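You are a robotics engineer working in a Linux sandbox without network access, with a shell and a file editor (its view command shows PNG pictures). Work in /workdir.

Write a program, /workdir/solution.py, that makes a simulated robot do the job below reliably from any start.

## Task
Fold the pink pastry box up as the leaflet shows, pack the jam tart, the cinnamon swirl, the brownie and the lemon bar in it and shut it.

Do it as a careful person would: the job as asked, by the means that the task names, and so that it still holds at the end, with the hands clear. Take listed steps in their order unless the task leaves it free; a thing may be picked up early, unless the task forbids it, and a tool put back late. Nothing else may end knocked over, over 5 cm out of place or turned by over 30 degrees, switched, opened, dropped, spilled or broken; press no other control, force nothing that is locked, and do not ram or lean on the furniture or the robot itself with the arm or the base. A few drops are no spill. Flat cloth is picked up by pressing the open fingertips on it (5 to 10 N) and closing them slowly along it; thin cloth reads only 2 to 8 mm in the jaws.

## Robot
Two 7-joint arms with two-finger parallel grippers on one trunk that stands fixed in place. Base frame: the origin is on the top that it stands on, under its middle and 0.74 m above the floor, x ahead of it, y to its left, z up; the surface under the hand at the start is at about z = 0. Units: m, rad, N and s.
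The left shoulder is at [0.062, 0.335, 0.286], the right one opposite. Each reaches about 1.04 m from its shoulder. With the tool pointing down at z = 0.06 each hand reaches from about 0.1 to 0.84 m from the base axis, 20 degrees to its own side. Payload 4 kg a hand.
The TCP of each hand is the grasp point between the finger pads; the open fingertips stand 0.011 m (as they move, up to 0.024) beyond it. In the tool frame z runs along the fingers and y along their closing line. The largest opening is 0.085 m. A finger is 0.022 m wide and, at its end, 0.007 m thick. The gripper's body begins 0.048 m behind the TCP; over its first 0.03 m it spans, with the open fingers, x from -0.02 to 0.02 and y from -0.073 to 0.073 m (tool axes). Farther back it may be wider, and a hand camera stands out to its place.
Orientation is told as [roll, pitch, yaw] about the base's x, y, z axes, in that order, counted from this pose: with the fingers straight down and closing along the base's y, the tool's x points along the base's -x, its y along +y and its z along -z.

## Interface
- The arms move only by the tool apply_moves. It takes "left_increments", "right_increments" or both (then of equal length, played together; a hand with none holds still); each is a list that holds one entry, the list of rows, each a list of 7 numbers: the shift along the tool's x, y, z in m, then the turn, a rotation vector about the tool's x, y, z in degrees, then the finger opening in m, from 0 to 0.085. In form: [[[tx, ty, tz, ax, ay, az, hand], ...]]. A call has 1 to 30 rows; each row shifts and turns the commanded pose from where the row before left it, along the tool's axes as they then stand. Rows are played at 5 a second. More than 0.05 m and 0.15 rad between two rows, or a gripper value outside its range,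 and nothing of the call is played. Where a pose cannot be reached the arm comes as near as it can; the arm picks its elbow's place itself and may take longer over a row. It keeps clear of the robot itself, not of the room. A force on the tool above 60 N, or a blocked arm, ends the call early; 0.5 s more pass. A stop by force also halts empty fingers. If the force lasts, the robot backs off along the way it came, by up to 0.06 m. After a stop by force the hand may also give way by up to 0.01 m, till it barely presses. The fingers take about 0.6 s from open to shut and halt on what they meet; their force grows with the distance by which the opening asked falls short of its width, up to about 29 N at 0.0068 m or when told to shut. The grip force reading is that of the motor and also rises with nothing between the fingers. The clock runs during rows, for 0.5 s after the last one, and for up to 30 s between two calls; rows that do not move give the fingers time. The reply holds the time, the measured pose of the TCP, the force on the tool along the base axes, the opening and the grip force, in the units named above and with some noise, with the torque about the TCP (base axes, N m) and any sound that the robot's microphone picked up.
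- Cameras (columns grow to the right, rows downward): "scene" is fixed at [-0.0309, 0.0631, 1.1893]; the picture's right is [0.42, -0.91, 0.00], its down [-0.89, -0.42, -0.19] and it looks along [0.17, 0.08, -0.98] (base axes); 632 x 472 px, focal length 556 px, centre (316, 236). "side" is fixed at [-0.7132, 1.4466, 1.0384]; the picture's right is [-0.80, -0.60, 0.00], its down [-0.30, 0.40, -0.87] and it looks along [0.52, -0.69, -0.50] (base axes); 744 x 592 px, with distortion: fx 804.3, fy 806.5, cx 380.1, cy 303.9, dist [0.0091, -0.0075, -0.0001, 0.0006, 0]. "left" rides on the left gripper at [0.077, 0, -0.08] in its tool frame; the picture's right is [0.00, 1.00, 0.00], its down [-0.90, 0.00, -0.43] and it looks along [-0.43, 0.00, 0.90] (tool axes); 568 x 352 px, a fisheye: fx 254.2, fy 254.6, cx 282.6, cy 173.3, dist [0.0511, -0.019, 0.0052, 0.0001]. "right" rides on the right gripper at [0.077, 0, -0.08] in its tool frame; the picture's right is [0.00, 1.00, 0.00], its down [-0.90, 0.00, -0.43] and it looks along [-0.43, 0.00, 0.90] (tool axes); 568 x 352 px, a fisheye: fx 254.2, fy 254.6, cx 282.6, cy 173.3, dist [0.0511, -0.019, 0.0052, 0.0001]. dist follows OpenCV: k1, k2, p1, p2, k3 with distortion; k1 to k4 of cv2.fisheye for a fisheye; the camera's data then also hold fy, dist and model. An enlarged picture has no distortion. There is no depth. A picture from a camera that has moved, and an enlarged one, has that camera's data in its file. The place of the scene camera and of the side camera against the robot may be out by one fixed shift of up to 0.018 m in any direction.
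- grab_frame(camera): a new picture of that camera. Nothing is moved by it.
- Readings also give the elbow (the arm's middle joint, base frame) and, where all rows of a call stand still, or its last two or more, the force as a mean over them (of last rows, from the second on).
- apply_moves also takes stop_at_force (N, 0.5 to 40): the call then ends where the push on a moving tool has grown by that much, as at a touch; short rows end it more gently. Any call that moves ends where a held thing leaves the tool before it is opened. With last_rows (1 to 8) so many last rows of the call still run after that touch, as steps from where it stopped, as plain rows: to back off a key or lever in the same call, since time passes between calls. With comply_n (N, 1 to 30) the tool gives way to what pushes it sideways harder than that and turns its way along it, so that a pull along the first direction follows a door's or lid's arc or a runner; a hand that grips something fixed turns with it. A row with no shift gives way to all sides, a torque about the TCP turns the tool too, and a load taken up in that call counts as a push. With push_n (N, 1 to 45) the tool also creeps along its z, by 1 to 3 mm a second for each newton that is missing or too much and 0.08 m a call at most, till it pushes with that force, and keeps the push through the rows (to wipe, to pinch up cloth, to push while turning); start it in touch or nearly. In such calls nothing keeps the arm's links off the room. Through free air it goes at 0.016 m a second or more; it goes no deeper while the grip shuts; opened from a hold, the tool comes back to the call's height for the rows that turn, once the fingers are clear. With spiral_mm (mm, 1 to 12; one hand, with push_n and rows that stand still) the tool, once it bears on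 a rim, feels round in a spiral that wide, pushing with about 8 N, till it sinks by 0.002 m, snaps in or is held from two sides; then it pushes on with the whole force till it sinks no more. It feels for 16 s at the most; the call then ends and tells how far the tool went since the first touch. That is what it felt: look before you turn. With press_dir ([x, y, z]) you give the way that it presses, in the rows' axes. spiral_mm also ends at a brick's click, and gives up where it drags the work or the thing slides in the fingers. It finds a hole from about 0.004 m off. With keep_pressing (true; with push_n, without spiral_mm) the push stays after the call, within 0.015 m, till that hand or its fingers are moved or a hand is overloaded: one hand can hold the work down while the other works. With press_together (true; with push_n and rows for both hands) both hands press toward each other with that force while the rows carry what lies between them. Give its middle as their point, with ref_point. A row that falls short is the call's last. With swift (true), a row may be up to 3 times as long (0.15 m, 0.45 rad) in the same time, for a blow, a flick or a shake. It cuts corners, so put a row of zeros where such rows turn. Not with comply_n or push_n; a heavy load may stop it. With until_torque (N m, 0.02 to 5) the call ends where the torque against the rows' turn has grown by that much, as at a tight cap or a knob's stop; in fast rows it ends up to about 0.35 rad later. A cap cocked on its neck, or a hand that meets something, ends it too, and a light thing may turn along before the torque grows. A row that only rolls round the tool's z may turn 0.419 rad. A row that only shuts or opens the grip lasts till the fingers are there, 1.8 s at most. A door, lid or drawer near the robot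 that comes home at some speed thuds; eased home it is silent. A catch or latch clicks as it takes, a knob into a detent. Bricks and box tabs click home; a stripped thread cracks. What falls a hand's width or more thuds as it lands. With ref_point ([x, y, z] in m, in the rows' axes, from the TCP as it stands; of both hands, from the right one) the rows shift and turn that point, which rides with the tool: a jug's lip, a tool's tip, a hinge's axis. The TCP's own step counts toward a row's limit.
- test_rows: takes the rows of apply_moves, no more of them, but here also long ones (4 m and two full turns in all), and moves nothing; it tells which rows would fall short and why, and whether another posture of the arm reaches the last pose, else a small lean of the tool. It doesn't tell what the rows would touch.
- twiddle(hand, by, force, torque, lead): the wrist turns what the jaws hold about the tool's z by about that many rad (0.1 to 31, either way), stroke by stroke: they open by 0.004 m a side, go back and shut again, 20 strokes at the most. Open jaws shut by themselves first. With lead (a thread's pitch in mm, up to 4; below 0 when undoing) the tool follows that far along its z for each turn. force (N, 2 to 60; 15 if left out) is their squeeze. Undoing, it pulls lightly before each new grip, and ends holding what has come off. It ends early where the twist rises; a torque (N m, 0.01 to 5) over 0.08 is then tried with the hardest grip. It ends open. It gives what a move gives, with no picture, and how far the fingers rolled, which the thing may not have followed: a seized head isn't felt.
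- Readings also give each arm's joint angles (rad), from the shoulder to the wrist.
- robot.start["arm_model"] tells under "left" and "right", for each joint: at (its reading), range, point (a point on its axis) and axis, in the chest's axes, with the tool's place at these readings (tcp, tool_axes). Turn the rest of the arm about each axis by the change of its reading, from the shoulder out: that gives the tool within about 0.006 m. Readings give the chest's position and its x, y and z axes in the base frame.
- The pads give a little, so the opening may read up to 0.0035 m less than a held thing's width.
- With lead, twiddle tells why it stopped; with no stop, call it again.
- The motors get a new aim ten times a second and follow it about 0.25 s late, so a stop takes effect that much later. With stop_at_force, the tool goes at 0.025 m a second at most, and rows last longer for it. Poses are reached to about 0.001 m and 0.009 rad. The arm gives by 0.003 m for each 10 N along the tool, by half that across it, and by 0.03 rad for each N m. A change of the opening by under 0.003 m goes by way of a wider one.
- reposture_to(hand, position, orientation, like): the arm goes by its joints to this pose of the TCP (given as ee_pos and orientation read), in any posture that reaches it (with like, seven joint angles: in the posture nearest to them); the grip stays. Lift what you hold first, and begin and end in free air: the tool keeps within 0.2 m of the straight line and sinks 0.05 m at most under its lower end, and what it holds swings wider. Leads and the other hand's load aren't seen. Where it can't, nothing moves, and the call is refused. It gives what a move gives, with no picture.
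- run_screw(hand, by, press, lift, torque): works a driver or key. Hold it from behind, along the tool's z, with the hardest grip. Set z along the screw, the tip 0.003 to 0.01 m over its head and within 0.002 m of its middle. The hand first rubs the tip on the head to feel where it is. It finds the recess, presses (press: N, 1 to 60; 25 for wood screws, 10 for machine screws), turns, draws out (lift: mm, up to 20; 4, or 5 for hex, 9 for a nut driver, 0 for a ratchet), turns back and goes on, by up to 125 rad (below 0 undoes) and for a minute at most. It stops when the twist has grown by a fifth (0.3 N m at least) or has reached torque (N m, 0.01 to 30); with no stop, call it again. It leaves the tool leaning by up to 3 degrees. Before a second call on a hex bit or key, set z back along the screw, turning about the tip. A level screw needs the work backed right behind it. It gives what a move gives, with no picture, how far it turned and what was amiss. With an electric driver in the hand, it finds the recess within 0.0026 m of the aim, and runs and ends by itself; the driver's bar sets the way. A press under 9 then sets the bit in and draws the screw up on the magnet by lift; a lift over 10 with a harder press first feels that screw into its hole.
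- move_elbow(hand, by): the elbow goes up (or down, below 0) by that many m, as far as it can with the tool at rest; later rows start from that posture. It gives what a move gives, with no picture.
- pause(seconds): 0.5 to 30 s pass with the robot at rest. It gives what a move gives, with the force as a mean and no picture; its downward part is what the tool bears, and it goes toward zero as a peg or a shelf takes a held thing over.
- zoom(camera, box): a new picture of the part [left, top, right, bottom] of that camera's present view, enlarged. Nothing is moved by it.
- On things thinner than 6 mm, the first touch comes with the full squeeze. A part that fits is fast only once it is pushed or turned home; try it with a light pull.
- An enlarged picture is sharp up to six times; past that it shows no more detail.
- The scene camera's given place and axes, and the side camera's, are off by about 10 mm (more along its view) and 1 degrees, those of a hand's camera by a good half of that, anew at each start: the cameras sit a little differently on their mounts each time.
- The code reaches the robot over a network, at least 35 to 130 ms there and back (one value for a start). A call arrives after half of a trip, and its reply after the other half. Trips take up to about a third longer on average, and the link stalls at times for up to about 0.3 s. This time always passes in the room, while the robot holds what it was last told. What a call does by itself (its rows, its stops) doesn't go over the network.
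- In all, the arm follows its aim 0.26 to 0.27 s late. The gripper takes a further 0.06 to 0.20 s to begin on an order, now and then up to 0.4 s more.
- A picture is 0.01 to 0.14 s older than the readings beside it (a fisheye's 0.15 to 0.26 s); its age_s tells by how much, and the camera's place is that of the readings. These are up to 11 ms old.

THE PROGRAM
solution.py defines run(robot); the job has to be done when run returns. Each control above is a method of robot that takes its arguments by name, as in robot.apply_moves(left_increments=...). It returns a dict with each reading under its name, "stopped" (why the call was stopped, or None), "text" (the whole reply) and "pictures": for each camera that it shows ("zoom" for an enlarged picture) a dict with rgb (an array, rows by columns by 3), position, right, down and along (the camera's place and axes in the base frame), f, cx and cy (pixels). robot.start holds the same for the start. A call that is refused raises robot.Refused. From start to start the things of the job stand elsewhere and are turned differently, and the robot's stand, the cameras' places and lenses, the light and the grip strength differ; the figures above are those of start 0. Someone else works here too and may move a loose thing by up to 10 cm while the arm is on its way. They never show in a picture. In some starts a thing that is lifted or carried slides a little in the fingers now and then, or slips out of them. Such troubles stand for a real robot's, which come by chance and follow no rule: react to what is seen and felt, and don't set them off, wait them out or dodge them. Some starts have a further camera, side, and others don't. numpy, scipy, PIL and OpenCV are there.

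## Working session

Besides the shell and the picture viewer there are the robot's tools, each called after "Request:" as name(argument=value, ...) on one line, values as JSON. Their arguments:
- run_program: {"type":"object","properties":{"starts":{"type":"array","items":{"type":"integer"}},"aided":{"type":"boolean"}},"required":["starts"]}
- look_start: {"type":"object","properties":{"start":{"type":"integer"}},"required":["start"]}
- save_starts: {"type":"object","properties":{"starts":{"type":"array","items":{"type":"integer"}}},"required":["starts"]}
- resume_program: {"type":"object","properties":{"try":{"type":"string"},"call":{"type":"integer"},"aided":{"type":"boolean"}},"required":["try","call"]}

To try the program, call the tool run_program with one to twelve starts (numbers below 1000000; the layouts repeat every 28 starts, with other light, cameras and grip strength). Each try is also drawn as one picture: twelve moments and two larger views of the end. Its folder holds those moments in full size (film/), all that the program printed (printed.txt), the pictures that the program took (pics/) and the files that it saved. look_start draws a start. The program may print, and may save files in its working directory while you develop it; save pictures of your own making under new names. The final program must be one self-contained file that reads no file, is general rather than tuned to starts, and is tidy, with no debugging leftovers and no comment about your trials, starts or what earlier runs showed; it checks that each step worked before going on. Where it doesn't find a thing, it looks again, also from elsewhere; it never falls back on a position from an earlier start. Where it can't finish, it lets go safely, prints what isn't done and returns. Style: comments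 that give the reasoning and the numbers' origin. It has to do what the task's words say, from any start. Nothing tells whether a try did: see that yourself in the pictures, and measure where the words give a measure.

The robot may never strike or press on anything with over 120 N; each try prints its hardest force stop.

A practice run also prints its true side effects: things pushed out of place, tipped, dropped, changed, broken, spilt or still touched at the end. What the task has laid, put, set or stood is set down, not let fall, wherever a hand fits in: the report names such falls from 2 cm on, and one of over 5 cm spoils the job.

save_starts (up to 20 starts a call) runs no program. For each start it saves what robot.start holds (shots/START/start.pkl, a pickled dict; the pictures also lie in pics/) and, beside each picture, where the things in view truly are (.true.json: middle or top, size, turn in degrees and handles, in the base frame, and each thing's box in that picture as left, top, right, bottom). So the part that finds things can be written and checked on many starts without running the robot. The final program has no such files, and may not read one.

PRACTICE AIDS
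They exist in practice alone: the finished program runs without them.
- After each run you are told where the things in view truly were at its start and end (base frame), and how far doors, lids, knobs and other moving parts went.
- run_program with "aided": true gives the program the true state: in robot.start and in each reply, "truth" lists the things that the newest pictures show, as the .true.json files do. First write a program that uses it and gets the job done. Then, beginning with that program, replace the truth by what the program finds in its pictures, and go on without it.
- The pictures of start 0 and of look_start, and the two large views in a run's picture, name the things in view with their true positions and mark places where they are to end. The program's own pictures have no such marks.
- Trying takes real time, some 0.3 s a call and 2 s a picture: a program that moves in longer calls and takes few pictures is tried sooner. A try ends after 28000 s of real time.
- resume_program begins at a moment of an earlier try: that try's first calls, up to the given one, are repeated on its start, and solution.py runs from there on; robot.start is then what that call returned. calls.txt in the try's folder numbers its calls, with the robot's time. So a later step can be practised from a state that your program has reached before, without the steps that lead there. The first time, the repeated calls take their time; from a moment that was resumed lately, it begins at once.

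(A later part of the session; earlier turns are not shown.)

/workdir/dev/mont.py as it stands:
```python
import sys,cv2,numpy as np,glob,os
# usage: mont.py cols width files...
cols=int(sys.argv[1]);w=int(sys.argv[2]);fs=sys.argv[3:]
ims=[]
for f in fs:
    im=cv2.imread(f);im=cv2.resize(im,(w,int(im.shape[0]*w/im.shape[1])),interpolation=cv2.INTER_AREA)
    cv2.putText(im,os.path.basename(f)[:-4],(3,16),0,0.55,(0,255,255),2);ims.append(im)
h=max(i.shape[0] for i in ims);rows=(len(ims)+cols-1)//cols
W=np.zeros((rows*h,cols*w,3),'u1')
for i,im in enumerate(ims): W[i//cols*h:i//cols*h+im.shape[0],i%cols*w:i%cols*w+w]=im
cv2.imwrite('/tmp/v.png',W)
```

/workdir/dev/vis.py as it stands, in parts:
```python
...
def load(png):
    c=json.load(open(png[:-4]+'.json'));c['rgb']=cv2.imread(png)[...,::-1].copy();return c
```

View /tmp/v.png

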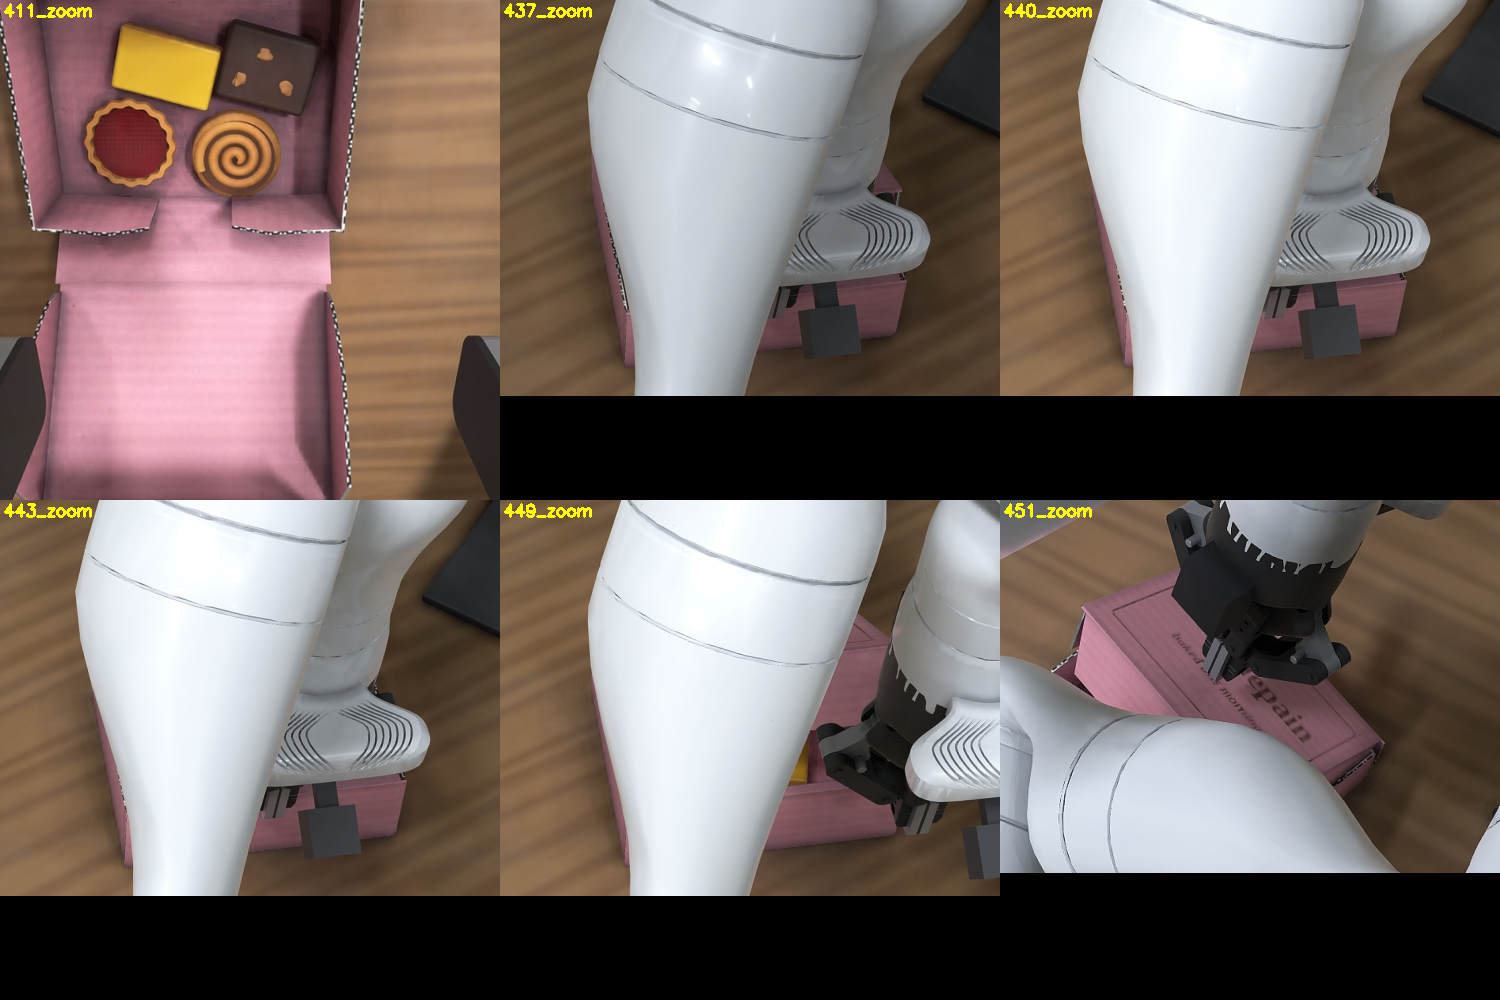

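```bash
cd /workdir; ls; ls dev; ls runs | tail -5
```

```text
__pycache__
dev
pics
runs
shots
solution.py
start0
e1.py
e10.py
e11.py
e12.py
e13.py
e14.py
e15.py
e2.py
e3.py
e3a.py
e4.py
e5.py
e6.py
e7.py
e8.py
e9.py
last.sh
layout.py
layout2.py
lib0.py
lib1.py
mk.sh
mont.py
show.sh
vis.py
024_start4
025_start4
026_start4
027_start4
028_start4
```

```bash
cd /workdir; cat dev/lib1.py; cat dev/e15.py; cat dev/mk.sh dev/show.sh dev/last.sh
```

```text
import numpy as np, json, time, cv2
from scipy.spatial.transform import Rotation as Rot
LOG=open('log.txt','w')
def log(*a):
    print(*a,file=LOG,flush=True)
np.set_printoptions(precision=1,suppress=True,linewidth=200)
R0=np.diag([-1.,1,-1])
def rot(v): return Rot.from_rotvec(np.radians(v)).as_matrix()
def rz(d): return rot([0,0,d])
def unit(d): return np.array([np.cos(np.radians(d)),np.sin(np.radians(d))])
SHOULDER={'left':np.array([60.,333]),'right':np.array([60.,-333])}
SHORT={'left side':'Ls','right side':'Rs','left front ear':'Lfe','right front ear':'Rfe','front wall':'F','wall top':'T','inner wall':'I','left back ear':'Lbe','right back ear':'Rbe','back wall':'B','lid':'Lid','left lid wing':'Lw','right lid wing':'Rw','lid flap':'Fl'}
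TIP=(0,0,24);LE=(-11,0,24)
def depth(g): return 24-57*(1-np.sqrt(1-(max(g/2-5,0)/57)**2))*0.93
# pose = [x,y,z (TCP, mm), yaw, lean_x, lean_y (deg), grip mm]
def axes(q): return rot([-q[5],q[4],0])@rz(q[3])@R0
class Hand:
    def __init__(s,rig,name):
        s.rig=rig;s.name=name
        r=rig.r;p=np.array(r[name+'_ee_pos'])*1000
        j=r[name+'_joint angles']
        s.q=np.r_[p,0,0,0,np.clip(r[name+'_gripper_width']*1000,0,85)]
        s.q[3]=s.azim(p)+180+np.degrees(j[6])*(1 if name=='right' else -1)
        s.q=s.meas()
    def azim(s,p):
        d=p[:2]-SHOULDER[s.name];return np.degrees(np.arctan2(d[1],d[0]))
    def meas(s):
        r=s.rig.r;R=Rot.from_euler('xyz',r[s.name+'_orientation']).as_matrix()
        up=R[:,2];h=np.hypot(up[0],up[1]);lean=up[:2]/max(h,1e-9)*np.degrees(np.arctan2(h,up[2]))
        Y=rot([-lean[1],lean[0],0]).T@R;yaw=np.degrees(np.arctan2(Y[1,0],Y[0,0]))
        return np.r_[np.array(r[s.name+'_ee_pos'])*1000,s.q[3]+(yaw-s.q[3]+180)%360-180,lean,s.q[6]]
    def sync(s): s.q=s.meas()
    def force(s):
        r=s.rig.r;return np.array(r.get(s.name+'_mean force',r[s.name+'_force']))
    def line(s,*wps,step=40,astep=8):
        out=[];a=s.q
        for b in wps:
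            b=np.array(b,float);d=b-a
            n=int(max(1,np.ceil(np.linalg.norm(d[:3])/step),np.ceil(np.linalg.norm(d[3:6])/astep)))
            out+=[a+d*k/n for k in range(1,n+1)];a=b
        return out
    def go(s,*wps,step=40,**kw): return s.rig.play({s:s.line(*wps,step=step)},**kw)
    def by(s,d,**kw): return s.go(s.q+np.r_[d,0,0,0,0],**kw)
    def still(s,n=3,**kw): return s.rig.play({s:[s.q]*n},**kw)
    def grip(s,g):
        q=s.q.copy();q[6]=g;return s.rig.play({s:[q]})
    def wind(s,q):
        q=np.array(q,float);a=s.azim(q);q[3]=a+(q[3]-a)%360;return q
    def near(s,q):
        q=np.array(q,float);q[3]=s.q[3]+(q[3]-s.q[3]+180)%360-180;return q
    def route(s,q,z=150):
        q=s.wind(q);a=s.q.copy();b=q.copy();a[2]=max(a[2],z);b[2]=max(b[2],z)
        return s.line(a,b,q) if a[2]>s.q[2] else s.line(b,q)
class Rig:
    def __init__(s,robot):
        s.robot=robot;s.things={};s.cams=dict(robot.start.get('pictures',{}))
        s.take(robot.start)
        if not hasattr(s,'r'): s.take(robot.pause(seconds=0.5))
        s.L=Hand(s,'left');s.R=Hand(s,'right');s.n=0
    def take(s,r):
        if 'left_ee_pos' in r: s.r=r
        for t in r.get('truth') or []: s.things[t['name']]=t
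        s.last=r
        for k in r:
            if 'sound' in k or 'hear' in k: log('   SOUND',k,r[k])
        for l in r.get('text','').split('\n'):
            k=l.split(':')[0]
            if l and (k not in r or ' ' in k) and not any(w in l for w in('joint angles','chest','mean force','still pressing','joints allow','changed by as much','f, cx and cy')): log('   TXT',l[:300])
        return r
    def play(s,paths,push=None,**kw):
        n=max(len(p) for p in paths.values())
        if push is not None:
            (h,)=paths;d=np.array(push,float);f=np.linalg.norm(d);d/=f
            kw.update(push_n=float(f),press_dir=(axes(h.q).T@d).tolist())
        for i in range(0,n,30):
            args={}
            for h,path in paths.items():
                path=list(path)+[path[-1]]*(n-len(path));rows=[]
                for q in path[i:i+30]:
                    R=axes(h.q)
                    rows.append([*(R.T@(q[:3]-h.q[:3])/1000).tolist(),*np.degrees(Rot.from_matrix(R.T@axes(q)).as_rotvec()).tolist(),float(q[6])/1000]);h.q=np.array(q)
                args[h.name+'_increments']=[rows]
            s.take(s.robot.apply_moves(**args,**kw))
            if s.r['stopped'] or 'out of reach' in s.r['text']:
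                for h in paths: h.sync()
                return False
        if push is not None:
            h.q[:3]+=d*((h.meas()-h.q)[:3]@d+f*(0.15+0.2*abs(d@axes(h.q)[:,2])))
        return True
    def ang(s):
        tr={t['name']:t for t in s.last.get('truth') or []}
        o=' '.join(f"{v}={tr['pink pastry box '+k]['now']:.0f}" for k,v in SHORT.items() if 'pink pastry box '+k in tr and abs(tr['pink pastry box '+k]['now'])>1.5)
        b=tr.get('pink pastry box')
        if b and hasattr(s,'o'):
            d=s.B.T@(np.array(b['centre'])*1000-s.o-[0,0,1])
            if np.abs(d).max()>1.5 or abs(b['yaw']-s.yaw)>1 or b['tilt']: o+=f" BOX{d} {b['yaw']-s.yaw:.0f} t{b['tilt']}"
        return o
    def a(s,k):
        for n,v in SHORT.items():
            if v==k: return s.things.get('pink pastry box '+n,{}).get('now')
    def frame(s):
        b=s.things['pink pastry box'];s.o=np.array([*b['centre'][:2],0.])*1000
        ps=[(t,) for t in s.last.get('truth') or [] if 'axis' in t]
        s.yaw=b['yaw'];s.B=rz(s.yaw);log('frame',s.o,s.yaw)
    def Q(s,pt,face,loc=TIP,lean=(0,0),g=0):
        q=np.r_[0,0,0,s.yaw+face,(s.B@np.r_[lean,0])[:2],g]
        q[:3]=s.o+s.B@np.array(pt,float)-axes(q)@loc
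        return q
    def V(s,*d): return s.B@np.array(d,float)
    def tip(s,h,loc=TIP):
        q=h.meas();return s.B.T@(q[:3]+axes(q)@loc-s.o)
    def say(s,h,tag,loc=TIP):
        log(f"{tag} [{s.r['clock']}]",s.tip(h,loc),'F',s.B.T@h.force(),s.ang())
    def shot(s,cam='scene',at=(0,0,25),size=150):
        if cam in('left','right'): return s.take(s.robot.grab_frame(camera=cam))
        if cam not in s.cams: s.cams.update(s.robot.grab_frame(camera=cam)['pictures'])
        c=s.cams[cam];d=(s.o+s.B@np.array(at,float))/1000-c['position'];z=d@c['along']
        x=c['cx']+c['f']*(d@c['right'])/z;y=c['cy']+c['f']*(d@c['down'])/z;w=size/1000*c['f']/z
        H,W=c['rgb'].shape[:2]
        return s.take(s.robot.zoom(camera=cam,box=[int(max(0,x-w)),int(max(0,y-.75*w)),int(min(W,x+w)),int(min(H,y+.75*w))]))
    def hold(s,h,f=15):
        h.by([0,0,-20],step=2,stop_at_force=3)
        h.still(5,push=[0,0,-f],keep_pressing=True)
    def up(s,*hs,z=130):
        for h in hs: h.sync()
        s.play({h:h.line(np.r_[h.q[:2],max(z,h.q[2]),h.q[3:]]) for h in hs})
        for h in hs: h.sync()
    def lift_edge(s,h,out,rad,f=5,stages=(0,15,35,55)):
        # h stands just outside the edge; out: box-frame direction (deg) from hinge to edge
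        o=s.V(*unit(out),0);z=np.array([0,0,1.])
        for k in range(3):
            h.by([0,0,-10],step=2,stop_at_force=3)
            if s.tip(h,LE)[2]<1: break
            log('false stop',s.tip(h,LE),h.force(),s.r['text'][:0])
        h.by(-o*20,step=1.5,stop_at_force=5);s.say(h,'edge',LE)
        h.still(3,push=-o*f)
        for a,b in zip(stages,stages[1:]):
            A=np.radians(np.linspace(a,b,int(np.ceil(np.radians(b-a)*rad/1.6))+1));m=0 if a==0 else A.mean()
            pts=[h.q+np.r_[rad*(o*(np.cos(t)-np.cos(A[0]))+z*(np.sin(t)-np.sin(A[0]))),0,0,0,0] for t in A[1:]]
            s.play({h:pts},push=-f*(o*np.cos(m)+z*np.sin(m)));s.say(h,'  arc',LE)
def carry(r,h,sg,x,y,yaw,v=0,face=None):
    a=np.radians(r.a('Rs' if sg>0 else 'Ls') or 85)
    u=sg*(81+35*np.cos(a))
    q=r.Q((u,v,40),face if face is not None else 90,(0,0,0),g=40)
    q=h.wind(q);b=q.copy();b[2]=110;h.rig.play({h:h.route(b)});h.sync();h.q[6]=40
    h.go(q);q[:2]=r.Q((sg*81.5,v,40),0,(0,0,0))[:2];q[6]=0
    h.go(q);h.grip(0);r.say(h,'grip',(0,0,0));log(r.r[h.name+'_gripper_width'])
    o0=r.o.copy();d=yaw-r.yaw;p=q[:3]-o0;path=[]
    n=int(max(np.linalg.norm([x-o0[0],y-o0[1]])/15,abs(d)/4,3))
    for t in np.linspace(0,1,n+1)[1:]:
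        o=o0+t*(np.array([x,y,0])-o0);w=q.copy();w[:3]=o+rz(d*t)@p;w[3]+=d*t;path.append(w)
    r.play({h:path});r.say(h,'moved',(0,0,0));h.grip(40);r.up(h);r.frame()

def ear(r,sg,fb,W,top=145,dwell=10,rad=38,z=12,lean=12):
    hinge=np.array([sg*81,fb*64.5])
    def P(a,off=0):
        a=np.radians(a);d=np.array([-sg*np.sin(a),fb*np.cos(a)]);n=np.array([-sg*np.cos(a),-fb*np.sin(a)])
        p=hinge+d*rad-n*(1+off)
        return r.Q((*p,z),np.degrees(np.arctan2(n[1],n[0])),LE,lean=-n*lean)
    mid=W.wind(P(top/2))[3]
    def U(q):
        q[3]=mid+(q[3]-mid+180)%360-180;return q
    a=U(P(0,22));b=a.copy();b[2]=max(110,W.q[2])
    W.go(np.r_[W.q[:2],b[2],W.q[3:]],b);W.sync();W.go(a)
    for a0,a1 in((0,60),(60,110),(110,top)):
        r.play({W:[U(P(t)) for t in np.linspace(a0,a1,8)]});r.say(W,'ear',LE)
    r.take(r.robot.pause(seconds=dwell));r.say(W,'dwell',LE)
    r.play({W:[U(P(t)) for t in np.linspace(top,55,13)]});r.say(W,'rel',LE)
    r.up(W)
def flap(r,H,W,hinge,out,rad,hold,top=145,dwell=10,hlean=0,hold2=None,lift=True):
    o=unit(out);f=out+180;hinge=np.array(hinge,float)
    T=lambda d,z:r.Q((*(hinge+o*d),z),f,LE)
    park(r,W);r.play({H:H.route(r.Q((*hold,50),out,lean=-o*hlean))});H.sync();H.go(H.near(r.Q((*hold,8),out,lean=-o*hlean)),step=15);r.hold(H)
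    r.play({W:W.route(T(rad+7,40))});W.sync();W.go(W.near(T(rad+7,5)))
    N=lambda d,z:W.near(T(d,z))
    if lift:
        r.lift_edge(W,out,rad)
        W.sync();W.go(N(rad+6,rad*.85),step=15);W.sync();W.go(N(rad+6,5),step=15);r.say(W,'rel',LE)
    if hold2 is not None:
        r.up(H,z=45);H.go(H.near(r.Q((*hold2,8),out,lean=-o*hlean)));r.hold(H)
    R=rad*.72;pts=[N(rad*.87,5),N(R*.9,R*.45)]+[N(R*np.cos(t)+np.sin(t),R*np.sin(t)-np.cos(t)+.85) for t in np.radians(np.linspace(50,top,9))]
    W.go(*pts,step=8);r.say(W,'fold',LE)
    r.take(r.robot.pause(seconds=dwell))
    W.go(N(-R*.6,R*.9),N(20,R),step=15);r.say(W,'rel',LE)
    r.up(H,W)
def carry2(r,h,x,y,yaw,u=0,face=0):
    q=h.wind(r.Q((u,-64.5,45),face,(0,0,0),g=40));b=q.copy();b[2]=110;r.play({h:h.route(b)});h.sync();h.q[6]=40
    h.go(q);h.grip(0);r.say(h,'grip',(0,0,0));log(r.r[h.name+'_gripper_width'])
    q=h.q.copy();o0=r.o.copy();d=yaw-r.yaw;p=q[:3]-o0;path=[]
    n=int(max(np.linalg.norm([x-o0[0],y-o0[1]])/15,abs(d)/4,3))
    for t in np.linspace(0,1,n+1)[1:]:
        o=o0+t*(np.array([x,y,0])-o0);w=q.copy();w[:3]=o+rz(d*t)@p;w[3]+=d*t;path.append(w)
    r.play({h:path});h.grip(40);r.up(h);r.frame()

def park(r,h):
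    r.play({h:h.route(np.r_[330,-300 if h is r.R else 300,330,90 if h is r.R else -90,0,0,0],z=200)})
def run(robot):
    r=Rig(robot);r.frame();L,R=r.L,r.R
    log(r.ang(),L.q,R.q);W=L
    R.go(R.wind([400,-520,250,90,0,0,0]))
    for n,w,(u,v,a) in(('cinnamon swirl',50,(-25,34,10)),('jam tart',51,(34,29,133))):
        t=r.things[n];c=np.array(t['centre'])*1000
        dst=W.wind(r.Q((u,v,10.5),a+90,(0,0,depth(w)),g=w-4))
        if not 60<(dst[3]-W.azim(dst))%360<300: dst=W.wind(r.Q((u,v,10.5),a-90,(0,0,depth(w)),g=w-4))
        q=W.wind([c[0],c[1],16.8+depth(w),68+90,0,0,w+22])
        b=q.copy();b[2]=75;r.play({W:W.route(b,z=200)});W.sync();W.go(q,step=15);f0=W.force()
        W.grip(w-4);W.still(3);log(n,r.r['left_gripper_width'],r.r['left_gripper_force'])
        b=W.q.copy();b[2]=110;W.go(b);W.still(6);log('weight',W.force())
        b=dst.copy();b[2]=110;W.go(b);b[2]=dst[2]+30;W.go(b);W.sync();W.q[6]=w-4
        b[2]=dst[2]+3;W.go(b,step=10);b[2]=dst[2]-2;W.go(b,step=2,stop_at_force=2);r.say(W,'down',(0,0,depth(w)))
        W.grip(w+5);r.say(W,'open',(0,0,depth(w)));r.up(W,z=110)
        t=r.things[n];log(r.B.T@(np.array(t['centre'])*1000-r.o),t['yaw']-r.yaw,t['tilt'])
    L.go(L.wind([250,100,250,-5,0,0,85]));r.shot('left');r.take(robot.zoom(camera='left',box=[184,110,384,260]))
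    r.frame();carry2(r,L,290,40,-115,face=0)
    H,W=R,L
    L.go(L.wind([400,150,230,170,0,0,0]))
    r.play({H:H.route(r.Q((0,-62,75),90,LE,lean=(0,-8)))});H.sync();H.go(H.near(r.Q((0,-62,62),90,LE,lean=(0,-8))));r.hold(H,12);r.say(H,'H',LE)
    T=lambda v,z,l=0:W.near(r.Q((0,v,z),-90,LE,lean=(0,l)))
    r.play({W:W.route(T(215,150),z=220)});W.sync();W.go(T(215,95))
    for p in[(185,110),(150,125),(110,135,5),(75,135,10)]: W.go(T(*p),step=8);r.say(W,f'{p}',LE)
    for a in(105,120,135,150,160,168,174,180):
        ok=W.go(T(*(np.array([67,55.5])+unit(a)*(75 if a<140 else 68)),14),step=4,stop_at_force=12 if a>140 else 30);r.say(W,f'{a}',LE)
        if a in(150,168): r.shot('side',(0,0,50),150)
        if not ok: break
    r.shot('side',(0,0,50),150)
    r.up(H,z=110);H.by(r.V(60,-60,30));r.say(W,'H off',LE)
    r.take(robot.pause(seconds=8));r.up(W,z=160);r.say(W,'up');r.take(robot.pause(seconds=4));r.say(W,'up')
    r.shot('side',(0,0,50),150);r.shot('scene',(0,0,50),150)
#!/bin/bash
cd /workdir; cat "$@" > solution.py; python3 -m py_compile solution.py
#!/bin/bash
cd /workdir; rm -f /tmp/v.png; d=$(dev/last.sh); cut -c1-220 $d/log.txt | sed "s/Ls=8[89] //; s/Rs=\(89\|90\) //; s/Lfe=90 //; s/Rfe=90 //; s/F=90 T=89 I=91 //"; tail -5 $d/printed.txt; ls $d/pics/*zoom.png >/dev/null 2>&1 && python3 dev/mont.py ${1:-3} ${2:-500} $d/pics/*zoom.png; tail -${3:-2} $d/calls.txt
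#!/bin/bash
ls -d /workdir/runs/* | tail -1
```

```bash
cd /workdir; ls pics | head -30; ls runs/028_start4 runs/028_start4/pics; tail -40 runs/028_start4/log.txt | cut -c1-200; tail -32 runs/028_start4/calls.txt; python3 - <<'E'
import json
d=json.load(open('shots/4/pics/000_scene.true.json')) if False else None
import glob
print(glob.glob('shots/4/*'),glob.glob('shots/4/pics/*'))
E
```

```text
runs/028_start4:
calls.txt
film
film.png
log.txt
pics
printed.txt
solution.py

runs/028_start4/pics:
410_left.json
410_left.png
411_zoom.json
411_zoom.png
436_side.json
436_side.png
437_zoom.json
437_zoom.png
440_zoom.json
440_zoom.png
443_zoom.json
443_zoom.png
449_zoom.json
449_zoom.png
450_scene.json
450_scene.png
451_zoom.json
451_zoom.png
frame [242.  69.   0.] -96.0
Ls=89 Rs=89 F=90 T=89 I=91 Lbe=88 Rbe=86 B=41 Rw=90 [332.1 300.7 330.2 270.1   0.1   0.2   0. ] [228.5  55.1 108.7 250.1  -0.1  -0.1  38.8]
cinnamon swirl 0.0495 8.7
weight [-0.  -0.1 -0.3]
down [766.9] [-25.5  34.7   9.1] F [ 1.3  0.9 -0.1] Ls=89 Rs=89 F=90 T=89 I=91 Lbe=88 Rbe=86 B=41 Lw=89
open [767.9] [-25.5  34.6   9. ] F [0.1 0.3 0.3] Ls=89 Rs=89 F=90 T=89 I=91 Lbe=88 Rbe=86 B=41 Lw=89
[-26.   36.5  11. ] 94.0 0
jam tart 0.05 5.0
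weight [-0.   0.1 -0.2]
down [784.4] [34.1 28.4 10.6] F [0.1 0.1 0.5] Ls=89 Rs=89 F=90 T=89 I=91 Lbe=88 Rbe=86 B=41 Rw=90
open [785.6] [34.1 28.4 10.5] F [-0.1 -0.   0.1] Ls=89 Rs=89 F=90 T=89 I=91 Lbe=88 Rbe=86 B=41 Rw=90
[34.2 28.7 11. ] -2.0 0
frame [242.  69.   0.] -96.0
grip [801.6] [  0.3 -64.9  44.6] F [-0.1 -0.4  0.3] Ls=89 Rs=89 F=90 T=89 I=92 Lbe=88 Rbe=86 B=41 Rw=90
0.0065
frame [290.  40.   0.] -115.0
H [819.6] [ -0.1 -60.8  56.2] F [ 3.1 -0.3 11.2] Ls=89 Rs=89 F=90 T=88 I=91 Lbe=88 Rbe=86 B=41 Lw=89 Fl=103
(185, 110) [824.3] [  1.9 183.6 108.8] F [-0.5 -0.2  0.2] Ls=89 Rs=89 F=90 T=88 I=91 B=50 Lw=89 Rw=89 Fl=103
(150, 125) [825.9] [  0.8 148.6 124.3] F [0.6 2.1 2.2] Ls=89 Rs=89 F=90 T=88 I=91 B=61 Lid=3 Lw=89 Rw=89 Fl=103
(110, 135, 5) [827.5] [  1.4 108.9 136.4] F [0.7 1.  6.3] Ls=89 Rs=89 F=90 T=88 I=91 B=65 Lid=16 Lw=89 Rw=89 Fl=103
(75, 135, 10) [829.0] [ -1.2  73.4 132.9] F [-0.9  0.5  0.5] Ls=89 Rs=89 F=90 T=88 I=91 B=81 Lid=11 Lw=89 Rw=89 Fl=103
105 [831.0] [ -0.3  46.5 125.4] F [0.9 1.4 0. ] Ls=89 Rs=89 F=90 T=88 I=91 B=90 Lid=16 Lw=89 Rw=89 Fl=103
120 [832.7] [ -0.3  27.8 118.4] F [0.7 1.  0. ] Ls=89 Rs=89 F=90 T=88 I=91 B=90 Lid=31 Lw=89 Rw=89 Fl=103 BOX[-0.9 -0.4  1. ] 0 t1
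135 [834.3] [  0.5  13.  107. ] F [-0.1  0.5  0.5] F=90 T=88 I=91 Lbe=90 Rbe=90 B=90 Lid=46 Lw=89 Rw=89 Fl=103
150 [835.9] [ 0.5  6.5 86.8] F [0.9 2.  0.3] F=90 T=88 I=91 Lbe=90 Rbe=90 B=90 Lid=62 Lw=89 Rw=89 Fl=103
160 [837.1] [-0.1  1.2 76.3] F [0.  0.4 1.5] F=90 T=88 I=91 Lbe=90 Rbe=90 B=90 Lid=72 Lw=89 Rw=89 Fl=103
168 [838.3] [ 0.  -0.3 67. ] F [-0.5 -0.5 -0.5] F=90 T=88 I=91 Lbe=90 Rbe=90 B=90 Lid=82 Lw=89 Rw=89 Fl=102
174 [839.3] [ 0.7 -1.7 60.4] F [-0.  -0.4  0.9] F=90 T=88 I=91 Lbe=90 Rbe=90 B=90 Lid=90 Lw=89 Rw=89 Fl=102
180 [840.3] [ 0.7 -1.7 57.5] F [-1.2 -1.  12.5] F=90 T=88 I=91 Lbe=90 Rbe=90 B=90 Lid=93 Lw=89 Rw=89 Fl=102
H off [843.0] [ 0.8 -1.4 57.5] F [-0.4 -2.2 12.7] Rs=90 T=88 I=91 Lbe=90 Rbe=90 B=90 Lid=93 Lw=89 Rw=89 Fl=102
up [852.7] [  0.6   9.1 132.6] F [-0.2 -0.3 -0.3] F=90 T=88 I=91 Lbe=89 Rbe=89 B=84 Lid=59 Lw=89 Rw=89 Fl=102
up [857.2] [  0.4   9.  131.9] F [-0.  -0.  -0.1] F=90 T=88 I=91 Lbe=89 Rbe=89 B=84 Lid=59 Lw=89 Rw=89 Fl=102
356 807.6 s apply_moves
357 814.4 s apply_moves
358 815.5 s apply_moves
359 816.3 s apply_moves
360 818.0 s apply_moves
361 819.6 s apply_moves
362 821.8 s apply_moves
363 822.8 s apply_moves
364 824.3 s apply_moves
365 825.9 s apply_moves
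366 827.5 s apply_moves
367 829.0 s apply_moves
368 831.0 s apply_moves
369 832.7 s apply_moves
370 834.3 s apply_moves
371 835.9 s apply_moves
372 835.9 s grab_frame
373 836.0 s zoom
374 837.1 s apply_moves
375 838.3 s apply_moves
376 838.4 s zoom
377 839.3 s apply_moves
378 840.3 s apply_moves
379 840.4 s zoom
380 841.7 s apply_moves
381 843.0 s apply_moves
382 851.5 s pause
383 852.7 s apply_moves
384 857.2 s pause
385 857.3 s zoom
386 857.4 s grab_frame
387 857.5 s zoom
['shots/4/start.pkl', 'shots/4/pics'] ['shots/4/pics/000_scene.png', 'shots/4/pics/000_left.json', 'shots/4/pics/000_left.png', 'shots/4/pics/000_side.true.json', 'shots/4/pics/000_scene.json', 'shots/4/pics/000_scene.true.json', 'shots/4/pics/000_right.true.json', 'shots/4/pics/000_right.png', 'shots/4/pics/000_left.true.json', 'shots/4/pics/000_side.json', 'shots/4/pics/000_right.json', 'shots/4/pics/000_side.png']
```

```bash
cd /workdir; python3 dev/mont.py 3 600 runs/028_start4/pics/*zoom.png; python3 -c "
import json
for t in json.load(open('shots/4/pics/000_scene.true.json')):
    print(t)
" | cut -c1-400; ls runs/00[3-6]*/pics | head -60
```

```text
time_s
things
runs/003_start6/pics:
000_left.json
000_left.png
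000_right.json
000_right.png
000_scene.json
000_scene.png
000_side.json
000_side.png
001_zoom.json
001_zoom.png
002_zoom.json
002_zoom.png
003_zoom.json
003_zoom.png
004_zoom.json
004_zoom.png
005_zoom.json
005_zoom.png
006_zoom.json
006_zoom.png
007_zoom.json
007_zoom.png
008_zoom.json
008_zoom.png
009_zoom.json
009_zoom.png
010_zoom.json
010_zoom.png
011_zoom.json
011_zoom.png
012_zoom.json
012_zoom.png

runs/004_start4/pics:
000_left.json
000_left.png
000_right.json
000_right.png
000_scene.json
000_scene.png
000_side.json
000_side.png
027_scene.json
027_scene.png
029_scene.json
029_scene.png
031_left.json
031_left.png
032_zoom.json
032_zoom.png

runs/005_start4/pics:
000_left.json
000_left.png
000_right.json
000_right.png
000_scene.json
000_scene.png
000_side.json
```

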